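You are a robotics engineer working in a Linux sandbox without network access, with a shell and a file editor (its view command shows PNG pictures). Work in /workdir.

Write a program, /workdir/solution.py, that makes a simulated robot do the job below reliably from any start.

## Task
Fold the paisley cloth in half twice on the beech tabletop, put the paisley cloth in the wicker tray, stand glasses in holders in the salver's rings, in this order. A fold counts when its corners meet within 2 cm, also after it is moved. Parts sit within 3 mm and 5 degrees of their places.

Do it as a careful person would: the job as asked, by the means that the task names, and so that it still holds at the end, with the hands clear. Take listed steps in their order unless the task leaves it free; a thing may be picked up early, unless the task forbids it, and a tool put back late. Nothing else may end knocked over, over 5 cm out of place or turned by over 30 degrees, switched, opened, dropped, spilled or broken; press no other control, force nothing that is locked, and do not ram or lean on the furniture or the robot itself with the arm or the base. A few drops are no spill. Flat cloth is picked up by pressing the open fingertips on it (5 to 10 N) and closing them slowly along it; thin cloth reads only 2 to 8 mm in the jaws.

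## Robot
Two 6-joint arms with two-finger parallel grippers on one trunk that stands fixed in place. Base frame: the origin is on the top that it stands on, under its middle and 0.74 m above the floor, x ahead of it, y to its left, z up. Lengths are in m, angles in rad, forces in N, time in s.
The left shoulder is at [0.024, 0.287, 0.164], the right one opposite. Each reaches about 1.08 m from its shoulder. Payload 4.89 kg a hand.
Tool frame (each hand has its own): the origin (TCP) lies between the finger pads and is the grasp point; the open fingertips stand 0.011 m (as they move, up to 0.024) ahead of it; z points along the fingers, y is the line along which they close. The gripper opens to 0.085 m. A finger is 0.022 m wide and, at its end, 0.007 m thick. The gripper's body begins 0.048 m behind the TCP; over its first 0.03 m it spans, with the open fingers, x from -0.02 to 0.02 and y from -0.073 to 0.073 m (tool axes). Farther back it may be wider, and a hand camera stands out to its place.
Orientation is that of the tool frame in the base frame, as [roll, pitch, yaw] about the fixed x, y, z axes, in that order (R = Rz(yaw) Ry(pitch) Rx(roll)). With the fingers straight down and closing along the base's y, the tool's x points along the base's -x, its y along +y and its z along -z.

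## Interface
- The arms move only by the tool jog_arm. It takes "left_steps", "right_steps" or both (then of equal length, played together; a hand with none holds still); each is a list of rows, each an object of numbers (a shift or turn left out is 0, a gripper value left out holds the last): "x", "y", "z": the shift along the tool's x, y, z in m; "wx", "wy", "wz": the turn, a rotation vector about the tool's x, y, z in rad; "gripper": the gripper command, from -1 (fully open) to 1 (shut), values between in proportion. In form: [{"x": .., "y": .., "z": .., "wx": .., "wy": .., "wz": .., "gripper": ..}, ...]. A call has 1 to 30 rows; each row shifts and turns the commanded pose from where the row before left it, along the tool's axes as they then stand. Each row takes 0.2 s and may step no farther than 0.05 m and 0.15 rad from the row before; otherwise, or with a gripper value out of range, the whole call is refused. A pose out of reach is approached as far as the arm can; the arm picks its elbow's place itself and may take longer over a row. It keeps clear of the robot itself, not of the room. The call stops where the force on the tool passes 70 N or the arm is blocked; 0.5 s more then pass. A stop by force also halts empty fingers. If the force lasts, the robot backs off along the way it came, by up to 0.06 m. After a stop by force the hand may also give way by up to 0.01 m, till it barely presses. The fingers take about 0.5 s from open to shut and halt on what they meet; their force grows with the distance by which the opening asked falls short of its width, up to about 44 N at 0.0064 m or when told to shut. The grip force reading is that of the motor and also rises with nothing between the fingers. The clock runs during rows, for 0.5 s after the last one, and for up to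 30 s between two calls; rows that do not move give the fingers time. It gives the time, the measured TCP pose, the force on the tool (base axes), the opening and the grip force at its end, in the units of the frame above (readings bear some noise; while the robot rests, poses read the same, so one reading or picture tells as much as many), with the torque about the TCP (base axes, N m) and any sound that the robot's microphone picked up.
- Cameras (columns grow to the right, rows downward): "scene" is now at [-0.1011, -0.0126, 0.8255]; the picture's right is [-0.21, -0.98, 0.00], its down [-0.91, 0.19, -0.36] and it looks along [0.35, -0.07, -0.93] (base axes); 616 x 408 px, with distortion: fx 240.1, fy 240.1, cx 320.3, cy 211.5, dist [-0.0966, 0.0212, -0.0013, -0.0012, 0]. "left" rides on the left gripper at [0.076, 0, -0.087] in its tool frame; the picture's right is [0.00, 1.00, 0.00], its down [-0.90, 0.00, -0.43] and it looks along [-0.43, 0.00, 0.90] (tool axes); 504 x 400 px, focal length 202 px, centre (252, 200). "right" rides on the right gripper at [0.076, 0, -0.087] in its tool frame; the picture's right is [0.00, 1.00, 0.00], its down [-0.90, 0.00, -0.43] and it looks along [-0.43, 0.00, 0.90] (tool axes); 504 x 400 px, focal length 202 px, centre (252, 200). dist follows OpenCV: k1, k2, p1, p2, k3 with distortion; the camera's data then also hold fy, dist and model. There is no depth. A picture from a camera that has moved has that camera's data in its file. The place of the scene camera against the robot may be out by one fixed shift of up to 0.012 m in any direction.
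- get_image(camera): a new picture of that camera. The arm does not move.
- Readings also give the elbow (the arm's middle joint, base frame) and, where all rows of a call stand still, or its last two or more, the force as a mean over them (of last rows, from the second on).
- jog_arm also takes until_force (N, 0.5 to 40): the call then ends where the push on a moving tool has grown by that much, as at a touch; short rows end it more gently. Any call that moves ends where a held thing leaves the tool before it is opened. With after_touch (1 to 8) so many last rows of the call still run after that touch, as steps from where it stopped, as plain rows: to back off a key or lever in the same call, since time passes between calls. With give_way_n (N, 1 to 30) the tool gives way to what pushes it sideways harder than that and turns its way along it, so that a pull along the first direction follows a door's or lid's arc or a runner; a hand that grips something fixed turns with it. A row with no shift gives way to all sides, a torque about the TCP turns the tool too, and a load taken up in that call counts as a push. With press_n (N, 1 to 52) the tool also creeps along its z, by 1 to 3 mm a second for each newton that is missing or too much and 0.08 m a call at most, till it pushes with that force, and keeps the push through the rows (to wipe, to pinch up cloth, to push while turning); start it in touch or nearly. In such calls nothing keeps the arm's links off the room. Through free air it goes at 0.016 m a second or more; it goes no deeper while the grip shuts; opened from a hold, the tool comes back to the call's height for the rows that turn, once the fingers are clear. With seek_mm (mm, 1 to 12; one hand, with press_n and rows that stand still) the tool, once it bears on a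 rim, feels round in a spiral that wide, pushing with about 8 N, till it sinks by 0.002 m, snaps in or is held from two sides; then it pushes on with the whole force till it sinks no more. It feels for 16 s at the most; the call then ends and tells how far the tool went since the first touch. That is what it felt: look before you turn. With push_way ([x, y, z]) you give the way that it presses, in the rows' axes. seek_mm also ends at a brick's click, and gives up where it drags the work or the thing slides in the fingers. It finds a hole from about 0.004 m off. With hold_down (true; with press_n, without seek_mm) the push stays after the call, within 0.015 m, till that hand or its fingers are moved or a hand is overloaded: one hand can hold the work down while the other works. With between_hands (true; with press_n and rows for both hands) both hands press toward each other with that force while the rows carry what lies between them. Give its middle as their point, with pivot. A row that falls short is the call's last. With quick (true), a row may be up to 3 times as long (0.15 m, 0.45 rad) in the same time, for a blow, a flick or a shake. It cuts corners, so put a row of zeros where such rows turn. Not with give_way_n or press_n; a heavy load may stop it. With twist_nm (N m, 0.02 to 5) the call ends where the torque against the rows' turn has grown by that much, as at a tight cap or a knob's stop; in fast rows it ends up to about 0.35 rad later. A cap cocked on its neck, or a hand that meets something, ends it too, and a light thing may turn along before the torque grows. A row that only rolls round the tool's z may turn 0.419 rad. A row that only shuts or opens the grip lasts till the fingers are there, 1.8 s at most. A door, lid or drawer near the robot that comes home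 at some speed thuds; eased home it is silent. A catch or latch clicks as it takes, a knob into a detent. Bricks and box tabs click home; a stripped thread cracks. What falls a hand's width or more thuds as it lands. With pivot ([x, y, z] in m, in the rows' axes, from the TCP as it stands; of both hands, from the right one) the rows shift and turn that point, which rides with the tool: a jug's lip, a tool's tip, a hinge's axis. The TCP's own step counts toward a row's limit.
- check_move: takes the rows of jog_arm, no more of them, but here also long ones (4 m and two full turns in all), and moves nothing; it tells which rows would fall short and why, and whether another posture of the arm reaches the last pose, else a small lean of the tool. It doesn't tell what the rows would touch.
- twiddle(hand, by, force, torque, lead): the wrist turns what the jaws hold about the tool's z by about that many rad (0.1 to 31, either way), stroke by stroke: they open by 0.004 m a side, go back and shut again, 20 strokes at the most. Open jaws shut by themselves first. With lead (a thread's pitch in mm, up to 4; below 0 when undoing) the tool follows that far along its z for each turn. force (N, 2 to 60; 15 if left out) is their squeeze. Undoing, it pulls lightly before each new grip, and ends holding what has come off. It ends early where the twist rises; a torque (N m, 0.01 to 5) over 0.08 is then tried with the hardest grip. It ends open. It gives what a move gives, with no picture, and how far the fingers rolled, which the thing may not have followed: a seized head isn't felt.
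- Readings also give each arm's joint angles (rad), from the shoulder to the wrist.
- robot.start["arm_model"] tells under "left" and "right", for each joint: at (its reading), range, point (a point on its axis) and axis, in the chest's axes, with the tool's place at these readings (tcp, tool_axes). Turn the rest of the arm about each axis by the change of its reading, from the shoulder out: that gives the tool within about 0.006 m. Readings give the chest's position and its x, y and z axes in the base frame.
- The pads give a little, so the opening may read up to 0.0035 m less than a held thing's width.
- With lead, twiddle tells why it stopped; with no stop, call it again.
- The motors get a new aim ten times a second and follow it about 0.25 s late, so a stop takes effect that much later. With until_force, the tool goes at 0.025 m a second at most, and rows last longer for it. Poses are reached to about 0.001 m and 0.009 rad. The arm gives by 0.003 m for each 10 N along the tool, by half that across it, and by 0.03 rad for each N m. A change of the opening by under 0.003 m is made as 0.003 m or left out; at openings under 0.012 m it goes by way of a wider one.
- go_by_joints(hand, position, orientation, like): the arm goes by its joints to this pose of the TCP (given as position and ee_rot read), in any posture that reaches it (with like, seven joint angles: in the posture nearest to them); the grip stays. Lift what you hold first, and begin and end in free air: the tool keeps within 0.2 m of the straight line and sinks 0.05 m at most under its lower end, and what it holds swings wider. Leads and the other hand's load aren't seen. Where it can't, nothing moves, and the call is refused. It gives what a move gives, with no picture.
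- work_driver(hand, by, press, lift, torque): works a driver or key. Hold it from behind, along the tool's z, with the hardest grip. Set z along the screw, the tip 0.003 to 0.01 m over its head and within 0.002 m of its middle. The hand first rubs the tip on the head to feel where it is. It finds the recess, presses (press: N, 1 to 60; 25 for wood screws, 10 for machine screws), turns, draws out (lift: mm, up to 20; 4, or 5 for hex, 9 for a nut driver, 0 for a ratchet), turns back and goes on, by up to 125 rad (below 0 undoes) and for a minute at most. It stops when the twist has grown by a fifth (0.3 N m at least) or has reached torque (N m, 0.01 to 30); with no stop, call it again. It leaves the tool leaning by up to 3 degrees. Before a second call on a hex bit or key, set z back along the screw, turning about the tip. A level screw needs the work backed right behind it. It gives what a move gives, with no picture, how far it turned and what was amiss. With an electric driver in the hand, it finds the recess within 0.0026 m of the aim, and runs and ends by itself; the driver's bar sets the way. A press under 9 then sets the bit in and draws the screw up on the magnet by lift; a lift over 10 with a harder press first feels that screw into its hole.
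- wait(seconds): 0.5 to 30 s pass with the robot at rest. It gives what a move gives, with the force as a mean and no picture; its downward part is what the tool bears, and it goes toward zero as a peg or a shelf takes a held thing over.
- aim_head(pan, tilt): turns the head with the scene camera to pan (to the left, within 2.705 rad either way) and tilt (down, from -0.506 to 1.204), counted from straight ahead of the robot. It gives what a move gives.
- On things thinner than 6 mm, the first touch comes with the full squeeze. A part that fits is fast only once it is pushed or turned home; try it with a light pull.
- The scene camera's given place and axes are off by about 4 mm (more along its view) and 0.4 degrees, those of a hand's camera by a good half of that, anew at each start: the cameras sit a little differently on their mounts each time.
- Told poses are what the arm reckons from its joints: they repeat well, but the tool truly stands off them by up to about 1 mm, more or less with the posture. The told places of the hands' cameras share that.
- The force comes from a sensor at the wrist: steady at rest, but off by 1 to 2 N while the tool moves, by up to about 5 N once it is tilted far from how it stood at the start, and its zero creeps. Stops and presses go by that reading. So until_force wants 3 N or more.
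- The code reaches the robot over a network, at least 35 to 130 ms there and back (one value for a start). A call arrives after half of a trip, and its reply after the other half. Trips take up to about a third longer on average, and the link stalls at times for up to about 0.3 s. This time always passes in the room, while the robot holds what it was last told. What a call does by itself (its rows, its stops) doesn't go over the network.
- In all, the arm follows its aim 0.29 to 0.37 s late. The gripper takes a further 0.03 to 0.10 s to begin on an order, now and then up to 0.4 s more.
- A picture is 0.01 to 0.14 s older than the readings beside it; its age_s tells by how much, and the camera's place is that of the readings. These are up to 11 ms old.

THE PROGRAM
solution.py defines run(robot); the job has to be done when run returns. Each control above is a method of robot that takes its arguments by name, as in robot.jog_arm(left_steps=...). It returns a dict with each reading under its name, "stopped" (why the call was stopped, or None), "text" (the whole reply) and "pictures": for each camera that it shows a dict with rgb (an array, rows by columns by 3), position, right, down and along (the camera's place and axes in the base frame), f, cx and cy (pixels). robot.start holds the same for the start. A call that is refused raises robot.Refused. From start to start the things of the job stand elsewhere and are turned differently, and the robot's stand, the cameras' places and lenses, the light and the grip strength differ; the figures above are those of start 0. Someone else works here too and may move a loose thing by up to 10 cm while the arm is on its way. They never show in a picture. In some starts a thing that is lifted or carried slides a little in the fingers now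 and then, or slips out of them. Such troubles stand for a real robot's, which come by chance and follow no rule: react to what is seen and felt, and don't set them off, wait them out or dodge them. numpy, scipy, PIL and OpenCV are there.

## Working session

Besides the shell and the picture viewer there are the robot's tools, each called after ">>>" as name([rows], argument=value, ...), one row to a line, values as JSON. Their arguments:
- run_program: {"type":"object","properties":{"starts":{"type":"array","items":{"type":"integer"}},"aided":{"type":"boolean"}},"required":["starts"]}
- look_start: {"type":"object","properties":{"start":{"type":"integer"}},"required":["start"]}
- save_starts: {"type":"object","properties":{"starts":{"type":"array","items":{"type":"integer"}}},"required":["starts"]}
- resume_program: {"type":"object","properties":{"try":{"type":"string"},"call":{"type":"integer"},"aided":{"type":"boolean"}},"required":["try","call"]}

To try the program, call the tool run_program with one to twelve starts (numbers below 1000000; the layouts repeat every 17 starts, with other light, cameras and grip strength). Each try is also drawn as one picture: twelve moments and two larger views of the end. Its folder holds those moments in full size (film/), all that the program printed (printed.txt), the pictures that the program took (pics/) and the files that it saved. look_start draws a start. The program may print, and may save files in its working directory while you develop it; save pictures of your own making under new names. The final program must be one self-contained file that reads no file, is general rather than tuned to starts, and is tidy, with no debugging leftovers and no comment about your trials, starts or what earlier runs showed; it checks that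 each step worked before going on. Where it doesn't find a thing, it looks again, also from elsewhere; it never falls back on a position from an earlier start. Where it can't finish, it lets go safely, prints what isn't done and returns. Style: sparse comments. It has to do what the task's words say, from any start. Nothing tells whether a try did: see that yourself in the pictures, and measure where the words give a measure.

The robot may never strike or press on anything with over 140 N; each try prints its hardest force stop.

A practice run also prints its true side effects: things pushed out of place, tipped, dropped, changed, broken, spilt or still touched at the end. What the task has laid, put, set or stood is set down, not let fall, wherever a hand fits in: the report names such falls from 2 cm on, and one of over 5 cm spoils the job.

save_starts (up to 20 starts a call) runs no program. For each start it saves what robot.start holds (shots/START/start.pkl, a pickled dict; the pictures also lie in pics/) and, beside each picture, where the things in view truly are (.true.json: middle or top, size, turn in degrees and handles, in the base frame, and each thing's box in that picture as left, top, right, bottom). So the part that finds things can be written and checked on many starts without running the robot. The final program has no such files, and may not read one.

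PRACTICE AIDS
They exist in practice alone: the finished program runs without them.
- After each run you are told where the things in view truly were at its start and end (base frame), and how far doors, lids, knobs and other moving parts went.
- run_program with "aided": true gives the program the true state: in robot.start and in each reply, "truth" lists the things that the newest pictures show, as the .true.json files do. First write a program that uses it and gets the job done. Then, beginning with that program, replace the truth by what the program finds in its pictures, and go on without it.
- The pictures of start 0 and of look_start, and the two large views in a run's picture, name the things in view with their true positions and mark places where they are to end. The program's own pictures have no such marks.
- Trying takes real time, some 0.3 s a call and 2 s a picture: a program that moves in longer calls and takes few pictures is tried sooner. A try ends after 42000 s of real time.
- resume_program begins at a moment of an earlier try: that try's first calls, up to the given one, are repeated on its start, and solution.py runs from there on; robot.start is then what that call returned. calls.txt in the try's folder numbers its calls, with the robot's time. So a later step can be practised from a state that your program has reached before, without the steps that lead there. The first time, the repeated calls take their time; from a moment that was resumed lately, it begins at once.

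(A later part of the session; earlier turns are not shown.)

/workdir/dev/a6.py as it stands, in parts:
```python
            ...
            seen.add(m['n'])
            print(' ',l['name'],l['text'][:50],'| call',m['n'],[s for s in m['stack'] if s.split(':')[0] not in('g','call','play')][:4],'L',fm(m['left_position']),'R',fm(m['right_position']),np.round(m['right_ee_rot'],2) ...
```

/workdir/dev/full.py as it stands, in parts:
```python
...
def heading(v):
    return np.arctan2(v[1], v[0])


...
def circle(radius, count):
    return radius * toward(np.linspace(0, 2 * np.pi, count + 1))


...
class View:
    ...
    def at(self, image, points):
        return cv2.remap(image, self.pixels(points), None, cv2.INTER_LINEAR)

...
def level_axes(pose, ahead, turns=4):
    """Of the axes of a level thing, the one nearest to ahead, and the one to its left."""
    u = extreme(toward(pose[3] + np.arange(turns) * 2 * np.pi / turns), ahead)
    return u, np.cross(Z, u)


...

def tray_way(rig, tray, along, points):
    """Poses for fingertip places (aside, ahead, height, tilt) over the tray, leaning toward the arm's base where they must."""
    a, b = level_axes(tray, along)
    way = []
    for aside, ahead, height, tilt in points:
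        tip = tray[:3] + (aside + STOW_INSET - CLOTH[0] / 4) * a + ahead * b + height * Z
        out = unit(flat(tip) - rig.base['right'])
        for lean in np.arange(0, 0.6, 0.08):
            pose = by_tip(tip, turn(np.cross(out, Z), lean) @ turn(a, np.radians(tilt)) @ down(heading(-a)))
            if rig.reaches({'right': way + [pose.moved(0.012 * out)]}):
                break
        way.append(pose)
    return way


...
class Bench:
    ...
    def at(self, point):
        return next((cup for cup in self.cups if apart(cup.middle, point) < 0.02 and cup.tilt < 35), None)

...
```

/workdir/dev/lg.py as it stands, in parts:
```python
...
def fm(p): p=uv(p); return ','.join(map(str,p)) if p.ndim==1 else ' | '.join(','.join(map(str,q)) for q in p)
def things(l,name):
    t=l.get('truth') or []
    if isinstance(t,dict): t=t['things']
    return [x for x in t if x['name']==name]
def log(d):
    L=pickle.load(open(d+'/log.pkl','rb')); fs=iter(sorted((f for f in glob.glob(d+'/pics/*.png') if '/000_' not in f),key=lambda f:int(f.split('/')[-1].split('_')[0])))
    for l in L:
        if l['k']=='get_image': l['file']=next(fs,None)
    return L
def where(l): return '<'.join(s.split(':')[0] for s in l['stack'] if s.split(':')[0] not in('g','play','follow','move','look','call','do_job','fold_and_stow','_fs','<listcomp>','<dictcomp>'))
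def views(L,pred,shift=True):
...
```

```bash
cd /workdir; cat dev/p1_see.py
```

```text
# ---------------------------------------------------------------- pictures

class View:
    """A picture in which points of the room can be looked up."""

    def __init__(self, picture, shift=(0, 0, 0), hand=None, balance=1):
        self.picture = picture
        self.axes = np.array([picture[k] for k in ('right', 'down', 'along')], float)
        self.origin = np.array(picture['position']) + np.asarray(shift) @ self.axes
        self.rgb = np.asarray(picture['rgb'] * balance, np.float32)
        self.clear = self.past_fingers(*hand) if hand else np.ones(self.rgb.shape[:2], np.float32)

    def past_fingers(self, tcp, axes, opening):
        p = self.picture
        row, col = np.indices(self.rgb.shape[:2]) + 0.5
        rays = np.dstack([(col - p['cx']) / p['f'], (row - p['cy']) / p['f'], np.ones_like(col)]) @ self.axes @ axes
        eye = (np.array(p['position']) - tcp) @ axes
        hidden = np.zeros(col.shape, bool)
        for face in (0.013, 0.0, -0.013):
            hit = eye + rays * ((face - eye[0]) / np.minimum(rays[..., :1], -1e-6))
            off, depth = abs(hit[..., 1]) - opening / 2, hit[..., 2]
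            finger = (off > -0.003 - 0.6 * np.maximum(-0.025 - depth, 0)) & (off < 0.018 + 1.3 * np.maximum(-0.015 - depth, 0))
            hidden |= finger & (depth < fingertip(opening) + 0.004) | (depth < -0.042)
        return np.float32(~hidden)

    def pixels(self, points):
        p = self.picture
        q = (points - self.origin) @ self.axes.T
        depth = np.maximum(q[..., 2], 1e-3)
        x, y = np.clip(q[..., 0] / depth, -2, 2), np.clip(q[..., 1] / depth, -2, 2)
        if 'dist' in p:
            k1, k2, p1, p2, k3 = p['dist']
            r = x * x + y * y
            g = 1 + r * (k1 + r * (k2 + r * k3))
            x, y = x * g + 2 * p1 * x * y + p2 * (r + 2 * x * x), y * g + p1 * (r + 2 * y * y) + 2 * p2 * x * y
        return np.stack([p['cx'] + p['f'] * x, p['cy'] + p.get('fy', p['f']) * y], -1).astype(np.float32) - 0.5

    def at(self, image, points):
        return cv2.remap(image, self.pixels(points), None, cv2.INTER_LINEAR)

    @cached_property
    def edges(self):
        return np.dstack([edge_field(self.rgb) * self.clear[..., None], self.clear])

    @cached_property
    def grey(self):
        return cv2.GaussianBlur(np.log(self.rgb + 25).mean(2), None, 1.0)

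    @cached_property
    def ruby(self):
        r, g, b = cv2.split(cv2.GaussianBlur(np.log(self.rgb + 8), None, 1.0))
        return np.clip((r + b - 2 * g - 0.05) / 0.15, 0, 1) * np.clip((r - b) / 0.1, 0, 1) * self.clear

    @cached_property
    def sheen(self):
        """Channels in which silver and gold stand out."""
        r, g, b = cv2.split(cv2.GaussianBlur(np.log(self.rgb + 20), None, 0.6))
        return {'holder': b, 'glass': 1.5 * (g - b)}

    @cached_property
    def dyed(self):
        """The blue and the red of the cloth's border."""
        r, g, b = cv2.split(cv2.GaussianBlur(np.log(self.rgb + 8), None, 0.5))
        return np.clip(np.maximum((b - g - 0.09) / 0.24, (r - g - 0.45) / 0.4), 0, 1) * self.clear

    def across(self, image, strokes):
        """An image's values on each stroke and just to either side of it."""
        ends = self.pixels(strokes)
        middle, run = ends.mean(-2), unit(ends[..., 1, :] - ends[..., 0, :])
        reach = np.maximum(1.8, 0.0025 * self.picture['f'] / np.linalg.norm(strokes[:, :1, 0] - self.origin, axis=-1))
        side = np.float32(run[..., ::-1] * [1, -1] * reach[..., None])
        return [cv2.remap(image, middle + k * side, None, cv2.INTER_LINEAR) for k in (0, 1, -1)]

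    def agreement(self, strokes):
        """How well an edge runs along each stroke, and whether that stroke is in sight."""
        ends = self.pixels(strokes)
        dx, dy = np.moveaxis(ends[..., 1, :] - ends[..., 0, :], -1, 0)
        cos, sin, seen = np.moveaxis(cv2.remap(self.edges, ends.mean(-2), None, cv2.INTER_LINEAR), -1, 0)
        return (cos * (dx * dx - dy * dy) + 2 * sin * dx * dy) / (dx * dx + dy * dy + 1e-9), seen


def edge_field(rgb):
    """Edge direction as a doubled angle, fading out with contrast."""
    smooth = cv2.GaussianBlur(np.log(rgb + 25), None, 0.7)
    gx, gy = (cv2.Sobel(smooth, -1, *order, scale=1 / 8) for order in ((1, 0), (0, 1)))
    tensor = np.dstack([(gy * gy - gx * gx).mean(2), -2 * (gx * gy).mean(2), (gx * gx + gy * gy).mean(2)])
    tensor = cv2.GaussianBlur(tensor, None, 0.8)
    strength = tensor[..., 2:] + 1e-9
    return tensor[..., :2] / (strength + 0.04 * np.sqrt(strength))


def fingertip(opening):
    return np.interp(opening, [0, 0.02, 0.04, 0.06, 0.085], [0.0245, 0.0242, 0.0228, 0.019, 0.011])


def in_parts(score, poses):
    return np.concatenate([score(part) for part in np.array_split(poses, len(poses) // 4000 + 1)])


def match(views, model, poses):
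    """How far the views confirm a model's outline, for each pose: 0 is chance, 1 a perfect drawing."""
    total = sight = 0
    for view in views:
        agree, shown = view.agreement(model(poses, view.origin))
        total, sight = total + (agree - 0.15 * shown).mean(1), sight + shown.mean(1)
    return total / np.maximum(sight, 0.75)


def refine(score, pose, spread, rounds=14):
    """Cross-entropy search for the best pose near a guess."""
    noise = np.random.default_rng(0).normal(size=(rounds, 240, len(pose)))
    pose, spread = np.array(pose, float), np.array(spread, float)
    shape = np.eye(len(pose))
    for step in noise:
        offsets = step @ np.linalg.cholesky(shape).T
        best = offsets[np.argsort(-score(pose + offsets * spread))[:24]]
        pose = pose + best.mean(0) * spread
        shape = 0.3 * shape + 0.7 * best.T @ best / len(best)
    return pose, float(score(pose[None])[0])


def peaks(poses, scores, count, spacing):
    found = []
    for _ in range(count):
        k = np.argmax(scores)
        found.append(poses[k])
        scores = np.where(apart(poses[:, :3], poses[k, :3]) < spacing, -9, scores)
    return found


def rigid(strokes):
    """Model of a thing that stands level; its pose is x, y, z, yaw."""
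    def model(poses, eye):
        x = toward(poses[:, 3])
        axes = np.stack([x, np.cross(Z, x), np.broadcast_to(Z, x.shape)], 1)
        placed = strokes.reshape(-1, 3) @ axes + poses[:, None, :3]
        return placed.reshape(len(poses), -1, 2, 3)
    return model


def search(views, outline, middle, reach, count=5):
    """Likely poses of a level thing with this outline, from plans of the table."""
    step = 0.004
    half = int(np.linalg.norm(outline, axis=-1).max() / step) + 1
    plan = ground(middle, reach + half * step, step, outline[..., 2].mean())
    shown = [cv2.erode(view.at(view.clear, plan), np.ones((5, 5))) for view in views]
    field = sum(edge_field(view.at(view.rgb, plan)) * seen[..., None] for view, seen in zip(views, shown))
    field = field / np.maximum(sum(shown), 1)[..., None]
    yaws, scores = np.radians(np.arange(0, 180, 2)), []
    for yaw in yaws:
        strokes = outline @ turn(Z, yaw).T
        angle = 2 * heading((strokes[:, 1] - strokes[:, 0]).T)
        col, row = np.round(strokes.mean(1)[:, :2] / step).astype(int).T + half
        kernel = np.zeros((2 * half + 1, 2 * half + 1, 2), np.float32)
        np.add.at(kernel, (row, col), toward(angle)[:, :2])
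        scores.append(sum(cv2.filter2D(field[..., k], -1, kernel[..., k]) for k in (0, 1))[half:-half, half:-half])
    poses = np.c_[flat(plan[half:-half, half:-half]).reshape(-1, 3), yaws[np.argmax(scores, 0).ravel()]]
    return peaks(poses, np.max(scores, 0).ravel(), count, 0.05)


def oval(a, b, power, count):
    ray = toward(np.linspace(0, 2 * np.pi, count + 1))
    return ray * [a, b, 0] / (abs(ray) ** power).sum(1, keepdims=True) ** (1 / power)


def frame(length, width, z, gap=0.01):
    """Strokes along the sides of a rectangle, short of its corners."""
    sides = []
    for along, across, half, offset in ((X, Y, length / 2, width / 2), (Y, X, width / 2, length / 2)):
        run = np.linspace(gap - half, half - gap, int(half / 0.005))[:, None] * along + z * Z
        sides += [chain(run + offset * across), chain(run - offset * across)]
    return np.concatenate(sides)


def ring_row(radius, z, count):
    return np.concatenate([chain(circle(radius, count) + [k * RING_PITCH, 0, z]) for k in (-1, 0, 1)])


CLOTH_OUTLINE = np.concatenate([frame(*CLOTH, 0), frame(CLOTH[0] - 2 * BORDER, CLOTH[1] - 2 * BORDER, 0)])
TRAY_OUTLINE = frame(*TRAY, 0.018)
TRAY_RIM = frame(TRAY[0] + 0.004, TRAY[1] + 0.004, TRAY[2], 0.02)
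SALVER_EDGE = chain(oval(0.119, 0.0524, 3.0, 36) + 0.008 * Z)
SALVER_OUTLINE = np.concatenate([ring_row(0.027, 0.008, 16), SALVER_EDGE])
RING_MIDDLES, RING_SPOKES, SALVER_RIM = rigid(ring_row(0, 0, 24)), rigid(ring_row(1, 0, 24)), rigid(SALVER_EDGE)


def salver_model(poses, eye):
    """A ring shows the foot of its wall on one side and the top on the other."""
    middle = RING_MIDDLES(poses, eye)
    spoke = RING_SPOKES(poses, eye) - middle
    near = ((eye - middle) * spoke).sum(-1, keepdims=True).mean(-2, keepdims=True) > 0.026
    outer = middle + 0.0286 * spoke + np.where(near, RING_FLOOR, 0.0113) * Z
    inner = middle + 0.0242 * spoke + np.where(near, 0.008, RING_FLOOR) * Z
    return np.concatenate([outer, inner, SALVER_RIM(poses, eye)], 1)


def laden_salver_model(poses, eye):
    """What shows whatever stands in the rings: their near sides and the rim."""
    middles = poses[:, None, :3] + RING_PITCH * np.c_[[-1, 0, 1]] * toward(poses[:, 3:])
    spokes = toward(heading((eye - middles).T).T[..., None] + np.linspace(-1.4, 1.4, 11))
    arcs = chain(middles[:, :, None] + 0.029 * spokes + RING_FLOOR * Z)
    return np.concatenate([arcs.reshape(len(poses), -1, 2, 3), SALVER_RIM(poses, eye)], 1)


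def cloth_score(views, poses):
    return match(views, rigid(CLOTH_OUTLINE), poses)


def salver_score(views, poses):
    return np.maximum(match(views, salver_model, poses), match(views, laden_salver_model, poses) - 0.08)


def tray_score(views, poses):
    """Both edges of the rim, and a rim that is lighter than the wall inside it."""
    rim, wall = (rigid(TRAY_RIM * scale)(poses, None).mean(2) for scale in (1, [0.947, 0.957, 1]))
    lighter = sight = 0
    for view in views:
        shown = view.at(view.clear, rim) * view.at(view.clear, wall)
        lighter = lighter + (shown * np.tanh((view.at(view.grey, rim) - view.at(view.grey, wall)) / 0.12)).mean(1)
        sight = sight + shown.mean(1)
    edges = np.r_[TRAY_OUTLINE, frame(TRAY[0] + 0.009, TRAY[1] + 0.009, TRAY[2] - 0.002, 0.022)]
    return (match(views, rigid(edges), poses) + lighter / np.maximum(sight, 0.75)) / 2


@dataclass
class Level:
    """A thing that lies level: how it is searched for and scored, and from what height it is best seen."""
    name: str
    outline: np.ndarray
    score: callable
    least: float
    height: float

    def fit(self, views, pose, spread=0.004):
        return refine(lambda poses: self.score(views, poses), pose, [spread, spread, 0, 8 * spread], 10)

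    def near(self, views, rough):
        """Its pose within a hand's breadth of a rough one, or None."""
        fits = [self.fit(views, pose) for pose in [rough, *search(views, self.outline, rough, 0.12, 2)]]
        pose, score = max(fits, key=lambda fit: fit[1])
        return pose if score > self.least else None


THE_CLOTH = Level('cloth', CLOTH_OUTLINE, cloth_score, 0.3, 0.34)
THE_TRAY = Level('tray', TRAY_OUTLINE, tray_score, 0.39, 0.36)
THE_SALVER = Level('salver', SALVER_OUTLINE, salver_score, 0.23, 0.28)


def cup_outline(kind, poses, eye, share):
    """Rim and silhouette of a cup's upper share, posed by the middle of its rim and its axis, and how much wall shows."""
    top, axis = poses[:, None, :3], unit(poses[:, None, 3:6])
    sight = eye - top
    sight = sight - axis * (sight * axis).sum(-1, keepdims=True)
    distance = np.linalg.norm(sight, axis=-1, keepdims=True) + 1e-9
    x = sight / distance
    y = np.cross(axis, x)
    graze = np.arccos(np.minimum(RIM / distance, 1))

    def around(depth, radius, angle):
        return chain(top - depth * axis + radius * (np.cos(angle) * x + np.sin(angle) * y))
    depth = np.linspace(0.004, share * HEIGHT[kind], 6)[:, None]
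    radius = np.interp(depth, np.linspace(0.004, HEIGHT[kind], 6), PROFILE[kind])
    wall = [around(depth, radius, graze), around(depth[-1], radius[-1], graze * np.linspace(1, -1, 7)[:, None]),
            around(depth[::-1], radius[::-1], -graze)]
    rim = around(0, radius[0], np.linspace(0, 2 * np.pi, 25)[:, None])
    return rim, np.concatenate(wall, 1), np.clip(distance[:, 0, 0] / RIM - 1.2, 0, 1)


@dataclass
class Cup:
    kind: str
    top: np.ndarray
    axis: np.ndarray
    score: float
    views: list
    handle: np.ndarray = None

    @property
    def foot(self):
        return self.top - HEIGHT[self.kind] * self.axis

    @property
    def middle(self):
        return (self.top + self.foot) / 2

    @property
    def tilt(self):
        return np.degrees(np.arccos(np.clip(self.axis[2], -1, 1)))


def cup_score(views, kind, poses, share=1.0):
    """Evidence for a cup: a thin shining rim, the edges of its wall, and ruby inside only if it is a glass."""
    total = sight = 0
    body = poses[:, None, :3] - unit(poses[:, None, 3:6]) * np.linspace(0.1, 0.5, 4)[:, None] * share * HEIGHT[kind]
    for view in views:
        rim, wall, sideways = cup_outline(kind, poses, view.origin, share)
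        agree, shown = view.agreement(rim)
        here, one, other = view.across(view.sheen[kind], rim)
        rise = np.stack([here - one, here - other])
        score = (0.2 * agree + shown * (rise / (abs(rise) + 0.12)).mean(0)).mean(1)
        score += 0.25 * sideways * (view.agreement(wall)[0].mean(1) - 0.15)
        ruby = view.at(view.ruby, body).mean(1)
        if kind == 'glass':
            _, one, other = view.across(view.ruby, wall)
            score += 0.4 * sideways * (abs((one - other).mean(1)) - 0.2)
            ruby = view.at(view.clear, body).mean(1) - ruby
        total, sight = total + score - 0.4 * ruby, sight + shown.mean(1)
    return total / np.maximum(sight, 0.75)


def resting_score(views, kind, poses):
    """A cup that is not held has its lowest point near the table."""
    rise = poses[:, 5]
    slant = np.sqrt(np.maximum(1 - rise ** 2, 0))
    lowest = poses[:, 2] - np.maximum(HEIGHT[kind] * rise + PROFILE[kind][-1] * slant, RIM * slant)
    highest = np.select([rise > 0.99, rise > 0.5], [RING_FLOOR + HOLDER_FLOOR, RING_FLOOR], 0.008)
    return cup_score(views, kind, poses) - 30 * np.maximum(np.maximum(-lowest, lowest - highest) - 0.001, 0)


def fit_cup(views, kind, top, axis, rock=0.0):
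    sides = np.linalg.svd(axis[None])[2][1:]

    def poses(x):
        return np.c_[x[:, :3], unit(axis + x[:, 3:] @ sides)]
    best, score = refine(lambda x: resting_score(views, kind, poses(x)), np.r_[top, 0, 0], [0.003] * 3 + [rock] * 2)
    return Cup(kind, best[:3], poses(best[None])[0, 3:], score, views)


def fit_any_way(views, kind, top, axis):
    """A cup counts as leaning only where that explains the pictures much better."""
    straight = fit_cup(views, kind, top, axis)
    rocked = fit_cup(views, kind, straight.top, axis, 0.18)
    return rocked if axis[2] < 0.99 or rocked.score > straight.score * LEAN_GAIN[kind] else straight


def find_cups(views, kind, middle, reach, lying=False, count=7):
    """Candidates for cups of one kind that stand, or lie, within reach of a point."""
    places = ground(middle, reach, 0.004, RIM) if lying else ground(middle, reach, 0.003, HEIGHT[kind] + 0.006)
    if lying and kind == 'glass':
        places = places[np.max([view.at(view.ruby, places) for view in views], 0) > 0.7]
    axes = toward(np.radians(np.arange(0, 360, 12))) if lying else Z[None]
    places, axes = np.broadcast_arrays(places.reshape(-1, 1, 3), axes)
    poses = np.dstack([places + lying * axes * HEIGHT[kind] / 2, axes]).reshape(-1, 6)
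    if not len(poses):
        return []
    scores = in_parts(lambda part: cup_score(views, kind, part), poses)
    return [fit_any_way(views, kind, pose[:3], pose[3:]) for pose in peaks(poses, scores, count, 0.02)]


def ring_cups(views, ring):
    """Candidates for what stands in a ring: a holder, or a glass of which the holder hides the lower half."""
    def upper_half(tops):
        return 1.4 * cup_score(views, 'glass', np.c_[tops, np.tile(Z, (len(tops), 1))], 0.52) - 30 * abs(tops[:, 2] - height)
    height = RING_FLOOR + HOLDER_FLOOR + HEIGHT['glass']
    top, score = refine(upper_half, ring + height * Z, [0.004, 0.004, 0.001])
    return [fit_any_way(views, 'holder', ring + (RING_FLOOR + HEIGHT['holder']) * Z, Z), Cup('glass', top, Z, score, views)]


def distinct(cups):
    kept = []
    for cup in sorted(cups, key=lambda c: -c.score):
        alike = sum(other.kind == cup.kind for other in kept)
        if cup.score > CUP_SEEN and alike < RINGS and all(apart(cup.middle, other.middle) > 0.035 for other in kept):
            kept.append(cup)
    return kept


def handle_line(cup, sides):
    return cup.top + HANDLE[:, :1] * sides[..., None, :] + HANDLE[:, 1:] * cup.axis


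def find_handle(cup):
    sides = toward(np.radians(np.arange(0, 360, 3))) @ swing(Z, cup.axis).T
    strokes, score = chain(handle_line(cup, sides)), 0
    for view in cup.views:
        agree, shown = view.agreement(strokes)
        here, one, other = view.across(view.grey, strokes)
        ridge = abs(2 * here - one - other) - abs(one - other)
        score = score + (agree + shown * np.tanh(ridge / 0.2)).mean(1)
    return sides[np.argmax(score)]


def fit_held(view, cup, hand):
    """Where a cup sits between the jaws, in which it may have slid down or rocked."""
    pads = hand.axes[:, 1]
    fall = unit(pads[2] * pads - Z)

    def poses(x):
        spin = Rotation.from_rotvec(x[:, 3:] * pads)
        return np.c_[hand.tcp + spin.apply(cup.top - hand.tcp) + x[:, :3] @ [fall, np.cross(pads, fall), pads], spin.apply(cup.axis)]

    def score(x):
        return cup_score([view], cup.kind, poses(x)) - abs(x) @ [2, 0, 0, 0.3] - x ** 2 @ [0, 6000, 10000, 0]
    trials = grid(span(0.006, 0.012, 0.0015), span(0, 0.004, 0.002), [0], span(0, 0.6, 0.05))
    best, found = refine(score, trials[np.argmax(score(trials))], [0.001, 0.001, 0.001, 0.04])
    top, axis = np.split(poses(best[None])[0], 2)
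    return replace(cup, top=top, axis=axis, score=found)


def gold_shown(view, ring):
    """The share of a ring's gold wall that a view shows."""
    plate, *wall = (view.at(view.sheen['glass'], ring + circle(radius, 24)[None] + 0.009 * Z) for radius in (0.016, 0.024, 0.026, 0.028))
    return (np.max(wall, 0) > np.median(plate) + 0.4).mean()


def camera_shift(views, middle):
    """The camera's offset on its mount that makes several views of a flat pattern agree."""
    plan = ground(middle, 0.1, 0.004, 0.001)
    plan = plan[cv2.erode(np.min([view.at(view.clear, plan) for view in views], 0), np.ones((7, 7))) > 0.99]

    def score(shifts):
        seen = np.array([view.at(view.grey, plan - (shifts @ view.axes)[:, None]) for view in views])
        return (unit(seen - seen.mean(-1, keepdims=True)).mean(0) ** 2).sum(-1)
    return refine(score, np.zeros(3), [0.003] * 3)


def table_edge(views, start, outward):
    """A point of the strongest straight edge beyond start, its outward normal and its contrast."""
    def score(lines):
        normal = toward(heading(outward) + lines[:, 1:])
        points = start + lines[:, :1, None] * normal + span(0, 0.17, 0.01)[:, None] * np.cross(Z, normal)
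        contrast = 0
        for gap in (0.001, 0.003):
            sides, steps = [points + k * normal for k in (-gap, gap)], []
            for view in views:
                inside, outside = (np.log(view.at(view.rgb, side) + 25) for side in sides)
                bare = np.min([view.at(view.clear, side) - view.at(view.dyed, side) for side in sides], 0)
                steps.append((bare * np.tanh(np.linalg.norm(inside - outside, axis=-1))).mean(1))
            contrast = contrast + np.min(steps, 0) / 2
        return contrast
    lines = grid(span(0.1, 0.12, 0.002), span(0, 0.35, 0.0125))
    (offset, angle), contrast = refine(score, lines[np.argmax(score(lines))], [0.001, 0.01], 6)
    normal = toward(heading(outward) + angle)
    return start + offset * normal, normal, contrast


def tray_stayed(before, after, tray):
    """Whether any corner of the tray still looks the same from the same place."""
    corners = tray[:3] + grid([-1, 1], [-1, 1], [0]) * TRAY / 2 @ turn(Z, tray[3]).T
    likeness = []
    for plan in (ground(corner, 0.018, 0.002, TRAY[2]) for corner in corners):
        one, other = (view.at(view.grey, plan).ravel() for view in (before, after))
        likeness.append(unit(one - one.mean()) @ unit(other - other.mean()) * before.at(before.clear, plan).min())
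    return max(likeness) > 0.94


def dyed_plan(view, middle, reach):
    plan = ground(middle, reach, 0.001, 0.003)
    dyed = cv2.morphologyEx(np.uint8(view.at(view.dyed, plan) > 0.5), cv2.MORPH_CLOSE, np.ones((3, 3)))
    return plan, cv2.morphologyEx(dyed, cv2.MORPH_OPEN, np.ones((3, 3)))


def border_corner(view, guess, direction):
    """Follows a corner of the cloth's border that the fingers may partly hide."""
    plan, dyed = dyed_plan(view, guess, 0.04)
    if not dyed.any():
        return guess
    labels = cv2.connectedComponents(dyed)[1]
    nearest = np.argmin(apart(plan, guess - 0.008 * unit(direction)) + (dyed == 0))
    return flat(extreme(plan[labels == labels.flat[nearest]], direction))


def cloth_print(view, middle, reach):
    """Points of the cloth's starred border, and of the cream field of its top layer."""
    plan, dyed = dyed_plan(view, middle, reach)
    contours, tree = cv2.findContours(dyed, cv2.RETR_CCOMP, cv2.CHAIN_APPROX_NONE)
    stars = [parent for contour, (*_, parent) in zip(contours, tree[0] if contours else [])
             if parent >= 0 and 60 < cv2.contourArea(contour) < 350]
    bands = [contours[k] for k in set(stars) if stars.count(k) > 1]
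    if not bands:
        raise Trouble('the cloth is not where it was')
    border = np.concatenate(bands)
    inside = cv2.fillConvexPoly(np.zeros_like(dyed), cv2.convexHull(border), 1) & (1 - dyed)
    inside = cv2.morphologyEx(inside & (view.at(view.clear, plan) > 0.99), cv2.MORPH_OPEN, np.ones((3, 3)))
    _, labels, stats, _ = cv2.connectedComponentsWithStats(inside, connectivity=4)
    field = plan[labels == 1 + np.argmax(stats[1:, cv2.CC_STAT_AREA])]
    return flat(plan[border[:, 0, 1], border[:, 0, 0]]), flat(field)
```

```bash
cd /workdir; cat dev/t44.py; echo ----; cat dev/tl.py; echo ----; cat dev/a10.py; echo ---; cat dev/a2.py; ls runs | tail -30
```

```text
from lg import *
from tl import *
import cv2
tiles=[]
for d in sorted(sum((glob.glob(f'runs/{r}') for r in sys.argv[1:]),[])):
    L=log(d)
    ls=[l for l in L if l['k']=='get_image' and 'stow' in where(l) and l['kw']['camera']=='left' and things(l,'paisley cloth')]
    if not ls: continue
    t=things(ls[-1],'paisley cloth')[0]; m=flat(t['centre'])
    if t['centre'][2]>.03 or m@U<.5: continue
    view=views(L,lambda l:l is ls[-1])[0]
    a,b=np.meshgrid(np.arange(130,-130,-1)*.001,np.arange(110,-110,-1)*.001)
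    plan=m+a[...,None]*V+b[...,None]*U+0.009*Z
    im=np.uint8(view.at(view.rgb,plan)).copy()
    for k,c in enumerate(t['own_corners']):
        x,y=130-1000*(c-m)@V,110-1000*(c-m)@U; cv2.circle(im,(int(x),int(y)),2,(0,255,0),-1)
    cv2.putText(im,d[5:],(3,15),0,.5,(255,255,0)); tiles.append(im)
tiles+=[0*tiles[0]]*(-len(tiles)%6)
cv2.imwrite('/tmp/m.png',np.vstack([np.hstack(tiles[k:k+6]) for k in range(0,len(tiles),6)])[...,::-1])
----
import sys,time; sys.path.insert(0,'/workdir/dev')
import cam
from cam import load,runlog,true_cups,zoom,sheet,proj
for f in ('p0_head','p1_see','p2_rig','p3_cloth','p4_glass'): exec(open(f'/workdir/dev/{f}.py').read())
def mkview(l,shift=(0,0,0)):
    d=load(l['file']); return View(d,shift,None if l['cam']=='scene' else (*l['pose'],l['w']))
def truth(l,name): return [t for t in l['truth'] if t['name']==name]
----
from lg import *
# mean corner offsets by stage; everything in the final packet's frame where noted
R={}
for d in sorted(sum((glob.glob(f'runs/{r}_start*') for r in sys.argv[1:]),[])):
    L=log(d); S={}
    for l in L:
        if 'n' in l and things(l,'paisley cloth'):
            w=where(l); c=np.array(things(l,'paisley cloth')[0]['own_corners'])
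            if 'see_cloth<first_fold' in w or 'look_down<first_fold' in w: S['1 fold1']=c
            if w.startswith(('look_down<second_fold','look_down<see_cloth<second_fold')): S['2 fold2']=c
            if 'clamp<clamp_overhang<stow' in w or 'clamp<clamp_overhang<clamp_packet' in w: S['3 clamped']=c
            if 'stow' in w or 'lay_in_tray' in w: S['4 laid']=c; tr=things(l,'wicker tray') or S.get('tr'); S['tr']=tr
    tr=S.pop('tr',None)
    for k,c in S.items():
        D=np.array([c[0]-c[1],c[3]-c[2],c[1]-c[2]])
        if k[0]=='4' and tr:
            y=np.radians((tr[0]['yaw']-45+45)%90-45); Rz=np.array([[np.cos(y),-np.sin(y),0],[np.sin(y),np.cos(y),0],[0,0,1]]); D=D@Rz
        x=uv(D)
        if k[0]=='1': x[2]=0
        R.setdefault(k,[]).append((d[5:],x,max(np.linalg.norm(a-b) for a in c for b in c) if k[0]!='1' else 0))
for k in sorted(R):
    X=np.array([x for _,x,_ in R[k]]); print(k,len(X))
    for j,nm in enumerate(('c0-c1','c3-c2','c1-c2')):
        if k[0]!='1' or j<2: print('   ',nm,'mean',X[:,j].mean(0).round(1),'sd',X[:,j].std(0).round(1),' '.join('%d,%d'%tuple(x[:2]) for x in X[:,j]))
    if k[0]!='1': print('    worst pair',[round(1000*m) for *_,m in R[k]])
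print([d for d,*_ in R['1 fold1']])
---
from lg import *
L=log(sys.argv[1]); a,b=int(sys.argv[2]),int(sys.argv[3]); st={}; n=0; hand=sys.argv[4] if len(sys.argv)>4 else 'right'; names=sys.argv[5:] or ['paisley cloth']
for l in L:
    n=l.get('n',n); st.update(l)
    if not a<=n<=b or l['k']=='check_move': continue
    if 'n' in l:
        T=[fm(t['own_corners']) if 'own_corners' in t else fm(t['centre'])+f"/{t['yaw']:.0f}/{t['tilt']}" for nm in names for t in things(l,nm)]
        print(n,st['time'],'<'.join(where(l).split('<')[:2]),' ; '.join(T) if T!=st.get('T') else '','w',round(1000*st['left_grip_width'],1),round(1000*st['right_grip_width'],1),fm(st[hand+'_position']),(l.get('file') or '').split('/')[-1],(l.get('stopped') or '')[:50]); st['T']=T
    elif l['k']=='trouble': print('   TROUBLE',l['name'],l['text'])
    elif l['name'] in('top_corner','outer_corner'): print('  ',l['name'][:3],fm(l['out']))
    elif l['name'] in('skew','press'): print('  ',l['name'],l['out'])
    elif l['name'] in('look_again','fit_held'): print('  ',l['name'],fm(l['out']['top']),l['out']['axis'],round(l['out']['score'],2))
    elif l['name']=='survey': print('   survey',fm(l['out'][0]),[c['kind'][0]+fm(c['top'])+'/%.2f/%.0f'%(c['score'],np.degrees(np.arccos(c['axis'][2]))) for c in l['out'][1]])
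    elif l['name'] in('clamp_place',): print('  ',l['name'],l['out'])
020_start3
020_start4
020_start5
020_start6
020_start7
020_start9
021_start102
021_start103
021_start104
021_start105
021_start106
021_start107
021_start108
021_start109
021_start110
021_start112
021_start115
021_start116
022_start102
022_start103
022_start104
022_start105
022_start106
022_start107
022_start108
022_start109
022_start111
022_start115
022_start116
022_start117
```

```bash
cd /workdir/dev; python3 a2.py runs/022_start102 96 116; cat > t47.py <<'E'
from lg import *
from tl import *
import cv2
# trial pictures of run 022: rows = starts, columns = variants
starts=[int(s) for s in sys.argv[1:]]
rows=[]
for s in starts:
    d=f'runs/022_start{s}'; L=log(d); row={}
    last=None
    for l in L:
        if l['k']=='get_image': last=l
        if l['k']=='trial':
            view=views(L,lambda x:x is last)[0]; tray=l['tray']; a,b=level_axes(tray,U)
            p,q=np.meshgrid(np.arange(140,-140,-1)*.001,np.arange(125,-125,-1)*.001)
            plan=tray[:3]+p[...,None]*b+q[...,None]*a+0.009*Z
            im=np.uint8(np.clip(view.at(view.rgb,plan),0,255)).copy()
            T=things(last,'paisley cloth')
            if T:
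                for c in T[0]['own_corners']:
                    c=np.array(c); cv2.circle(im,(int(140-1000*(c-tray[:3])@b),int(125-1000*(c-tray[:3])@a)),2,(0,255,0),-1)
            cv2.putText(im,f"{s} V{l['v']} j{l['j']} i{l['inset']}",(3,15),0,.5,(255,255,0))
            row[l['v'] if l['j']<6 else 6]=im
    if row: rows.append(np.hstack([row.get(k,np.zeros((250,280,3),np.uint8)) for k in (0,1,2,5,6)]))
cv2.imwrite('/tmp/m.png',np.vstack(rows)[...,::-1])
E
python3 t47.py 102 103 104 105 106 107
```

```text
96 183.2 drag<second_fold 416,-467,4 | 409,-471,-2 | 420,-69,1 | 412,-74,13 w 70.1 70.4 340,-382,18  
97 184.4 lift<drag 416,-468,3 | 409,-471,-2 | 420,-69,1 | 412,-73,12 w 70.1 70.1 339,-382,87  
98 191.2 travel<park  w 70.1 70.1 339,-382,87  
99 192.9 travel<park  w 84.9 70.1 339,-382,87  
101 197.1 look_down<see_cloth  w 84.9 84.9 421,-469,143  
102 197.1 look_down<see_cloth  w 84.9 84.9 421,-469,143 125_right.png 
   out 416,-470,0
   skew 0.08852535388101272
   clamp_place 0.41607161604295095
104 201.5 clamp<clamp_overhang  w 84.9 70.1 369,-457,7  
105 206.7 clamp<clamp_overhang 416,-465,16 | 408,-470,8 | 419,-70,1 | 412,-74,12 w 84.9 2.8 369,-471,13  
   top 413,-466,0
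106 210.0 carry<second_fold 416,-187,161 | 410,-199,166 | 419,-70,1 | 412,-74,12 w 84.9 2.5 371,-200,167  
107 210.0 second_fold  w 84.9 2.5 371,-200,167 131_right.png 
   top 364,-73,0
108 212.2 carry<second_fold 368,-51,27 | 365,-59,35 | 421,-68,1 | 414,-71,12 w 84.9 2.5 327,-66,39  
109 215.2 second_fold 363,-39,1 | 359,-45,5 | 421,-68,1 | 414,-71,12 w 84.9 15.5 327,-58,142  
111 217.1 look_down<see_cloth  w 84.9 85.3 372,-71,143  
112 217.1 look_down<see_cloth  w 84.9 85.3 372,-71,143 136_right.png 
   top 368,-52,0
   out 420,-41,0
113 221.1 travel<press  w 84.9 50.5 345,-141,85  
114 222.3 press<drag  w 84.9 50.5 345,-141,35  
115 224.7 bear<press 362,-38,1 | 358,-44,5 | 421,-68,1 | 414,-71,13 w 84.9 50.8 346,-141,25  
   press {'right': np.float64(0.0038000000000000013)}
116 231.2 drag<clamp_packet 310,-459,-1 | 313,-453,3 | 252,-431,1 | 259,-427,13 w 84.9 50.5 325,-357,24  
```

View /tmp/m.png

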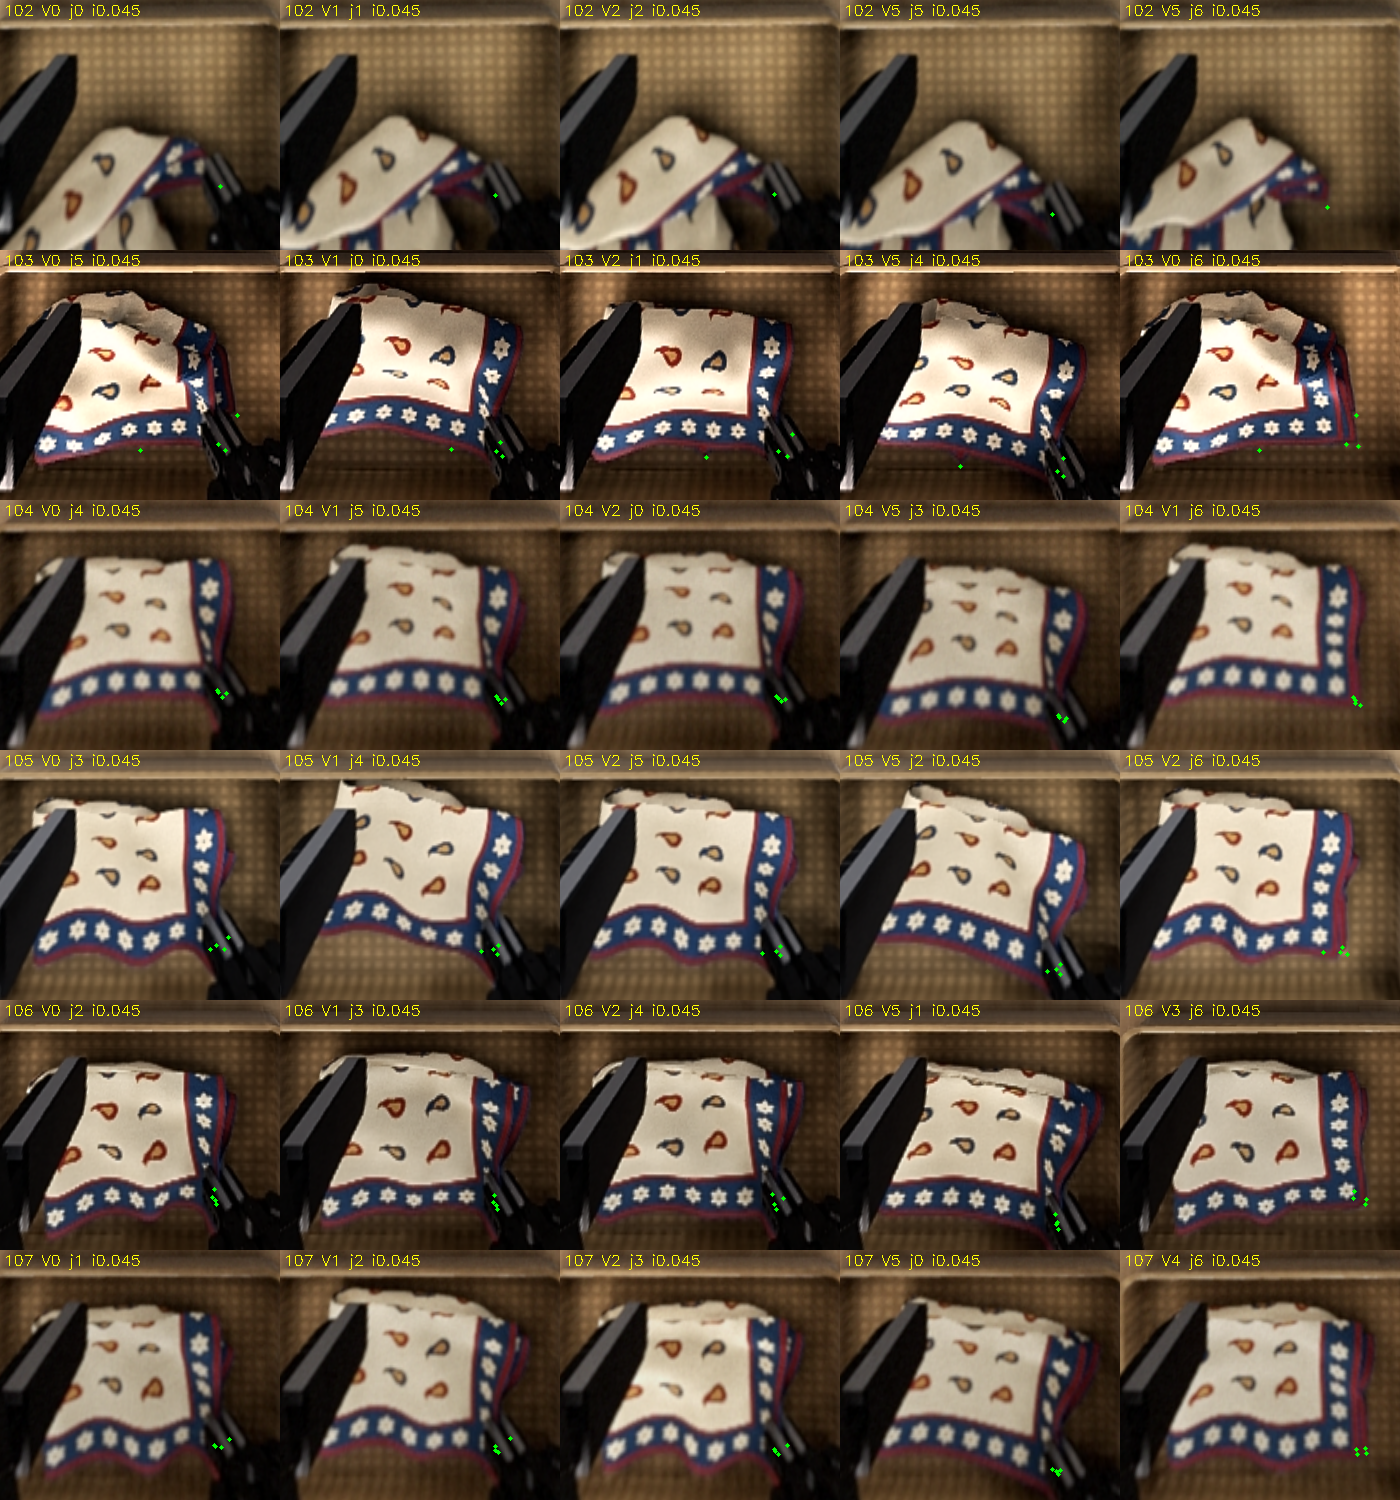

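```bash
cd /workdir/dev; python3 t47.py 108 109 115 116 111 117
```

```text
(no output)
```

View /tmp/m.png

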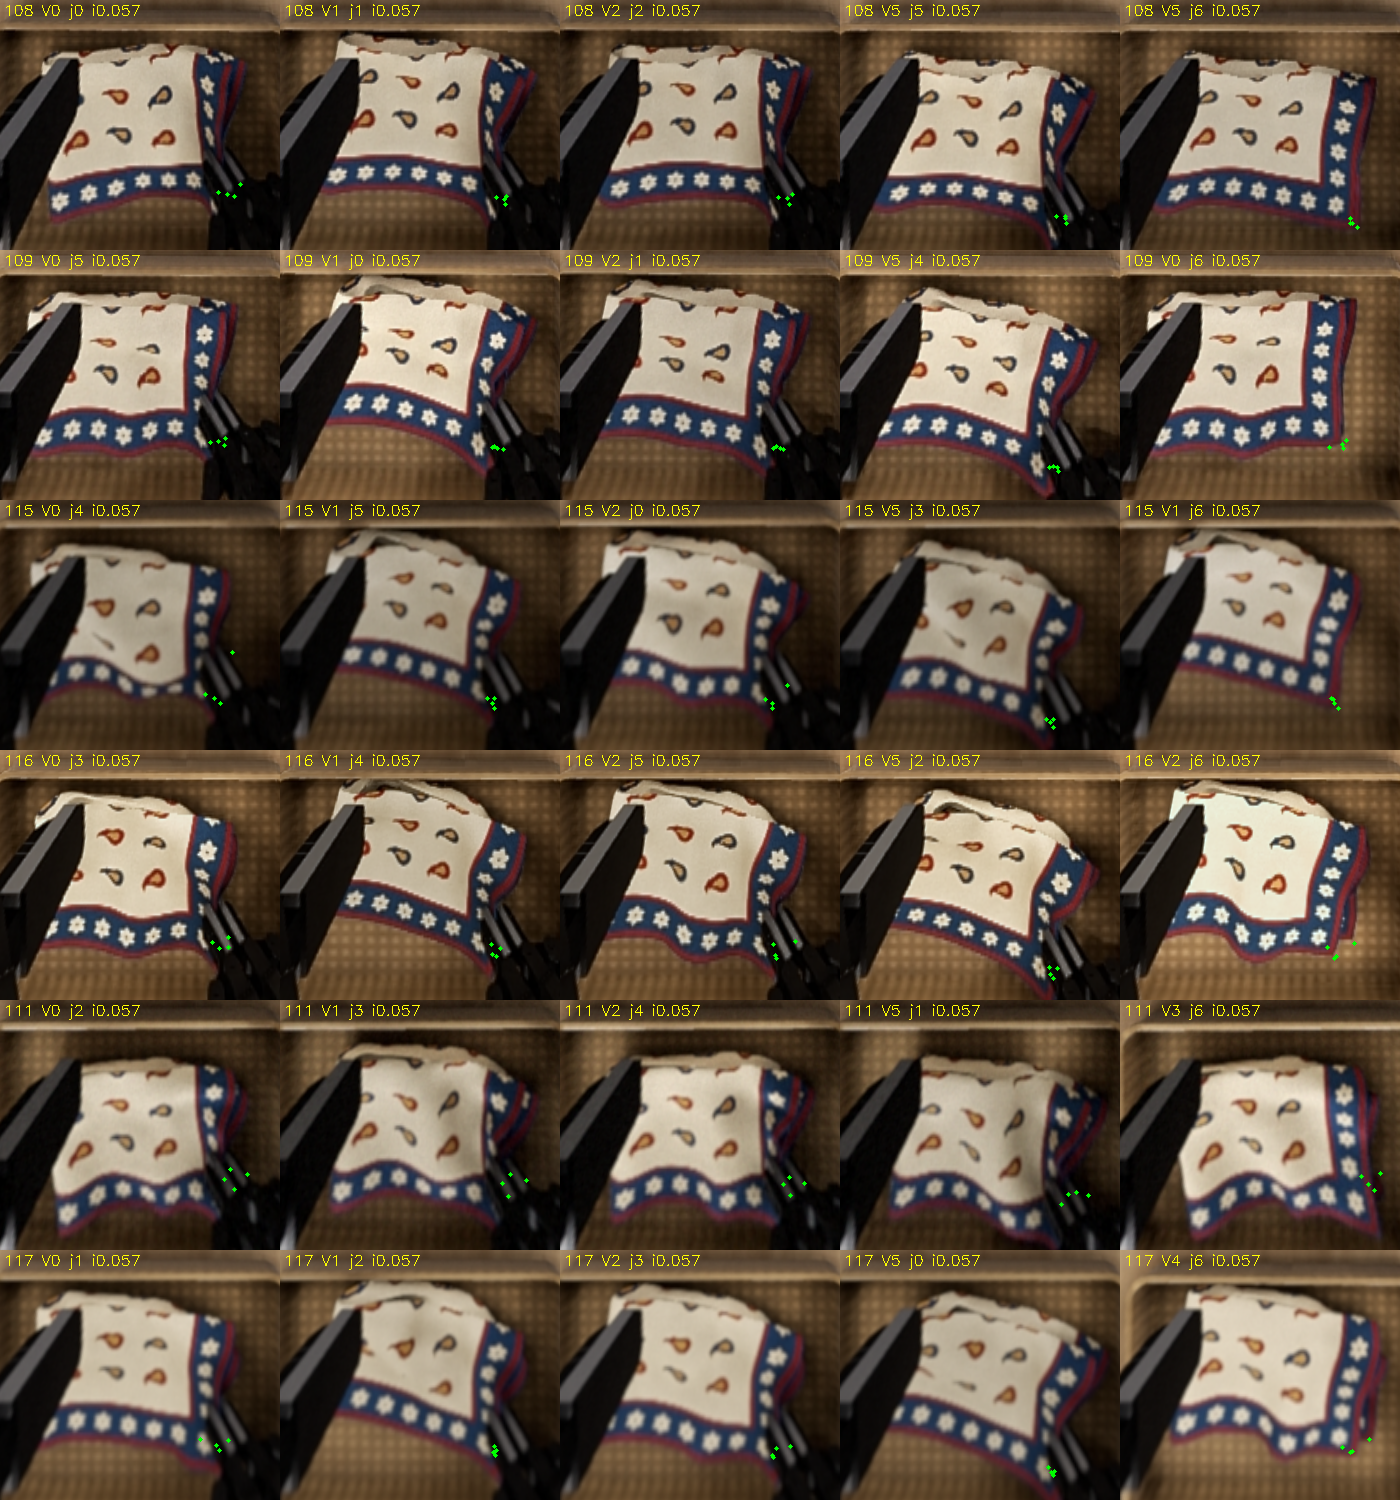

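```bash
cd /workdir/dev; cat > t48.py <<'E'
from lg import *
from tl import *
import cv2
tiles=[]
for d in sorted(glob.glob('runs/022*')):
    L=log(d); st={}; cl=None; hang=None; tw=None
    for l in L:
        st.update(l)
        if 'n' in l and 'clamp<clamp_overhang<clamp_packet' in where(l) and things(l,'paisley cloth'):
            cl=(np.array(things(l,'paisley cloth')[0]['own_corners']),np.array(st['right_position']),st['right_grip_width'],things(l,'paisley cloth')[0])
        if l['k']=='get_image' and where(l)=='lay_in_tray' and hang is None: hang=l
        if l['k']=='ret' and l['name']=='tray_way' and len(l['out'])>3 and tw is None: tw=l['out']
        if l['k']=='trial': tray=l['tray']
    a,b=level_axes(tray,U)
    print(d[9:],'corners-tcp',fm(cl[0]-cl[1]),'w',round(cl[2]*1000,1),'tray',fm(tray[:3]),round(np.degrees(heading(a))-45),'xz',[round(np.degrees(np.arcsin(p['axes'][2,0]))) for p in tw])
    im=cv2.imread(hang['file']); cv2.putText(im,d[9:],(3,15),0,.5,(0,255,255)); tiles.append(cv2.resize(im,None,fx=.75,fy=.75))
print(cl[3])
cv2.imwrite('/tmp/m.png',np.vstack([np.hstack(tiles[k:k+4]) for k in range(0,12,4)]))
E
python3 t48.py
```

```text
start102 corners-tcp -34,19,-12 | -28,24,-6 | -80,64,-11 | -72,65,1 w 1.5 tray 651,-273,0 1 xz [-5, 0, 0, 0, 0]
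start103 corners-tcp -47,8,-15 | -42,11,-6 | -40,23,-12 | -42,29,-11 w 3.6 tray 583,-230,0 0 xz [0, 0, 0, 0, 0, 0]
start104 corners-tcp -43,-4,0 | -40,-2,7 | -43,7,-9 | -37,11,-5 w 4.4 tray 591,-270,0 8 xz [0, 0, 0, 0, 0, 0, 0]
start105 corners-tcp -45,7,-9 | -41,9,2 | -40,19,-11 | -45,28,-11 w 4.0 tray 688,-247,0 -12 xz [-4, 0, 0, 0, 0]
start106 corners-tcp -50,4,0 | -45,4,4 | -44,12,-9 | -35,16,-7 w 4.1 tray 568,-272,0 -2 xz [0, 0, 0, 0, 0, 0, 0]
start107 corners-tcp -44,3,-6 | -41,7,1 | -44,15,-11 | -40,21,-9 w 4.4 tray 617,-277,0 -2 xz [0, 0, 0, 0, 0, 0]
start108 corners-tcp -54,-7,-10 | -49,-5,7 | -49,3,-15 | -52,7,-10 w 4.3 tray 602,-246,0 0 xz [0, 0, 0, 0, 0]
start109 corners-tcp -54,3,-13 | -53,8,-4 | -53,16,-12 | -53,23,-10 w 4.0 tray 591,-231,0 -10 xz [0, 0, 0, 0, 0, 0]
start111 corners-tcp -55,-5,-1 | -51,-1,6 | -54,5,-11 | -47,7,-7 w 4.5 tray 578,-266,0 -6 xz [0, 0, 0, 0, 0, 0, 0]
start115 corners-tcp -58,7,-8 | -53,9,-2 | -56,21,-12 | -51,25,-8 w 4.0 tray 676,-265,0 0 xz [-14, -9, -14, -18, -14, -9, -5]
start116 corners-tcp -57,3,-7 | -55,6,-2 | -55,15,-12 | -51,20,-9 w 4.4 tray 697,-287,0 -1 xz [-18, -14, -14, -14, -14]
start117 corners-tcp -56,3,-4 | -53,7,1 | -56,15,-12 | -53,20,-8 w 4.0 tray 694,-262,0 1 xz [-27, -23, -23, -18, -14, -5]
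{'name': 'paisley cloth', 'centre': [0.493, -0.029, 0.006], 'corners': [[0.616, -0.049, -0.004], [0.487, 0.08, 0.022], [0.371, -0.009, 0.017], [0.512, -0.152, 0.009]], 'top_z': 0.037, 'own_corners': [[0.512, -0.152, 0.009], [0.511, -0.147, 0.014], [0.503, -0.144, 0.001], [0.502, -0.138, 0.005]], 'lies_open': 0.27}
```

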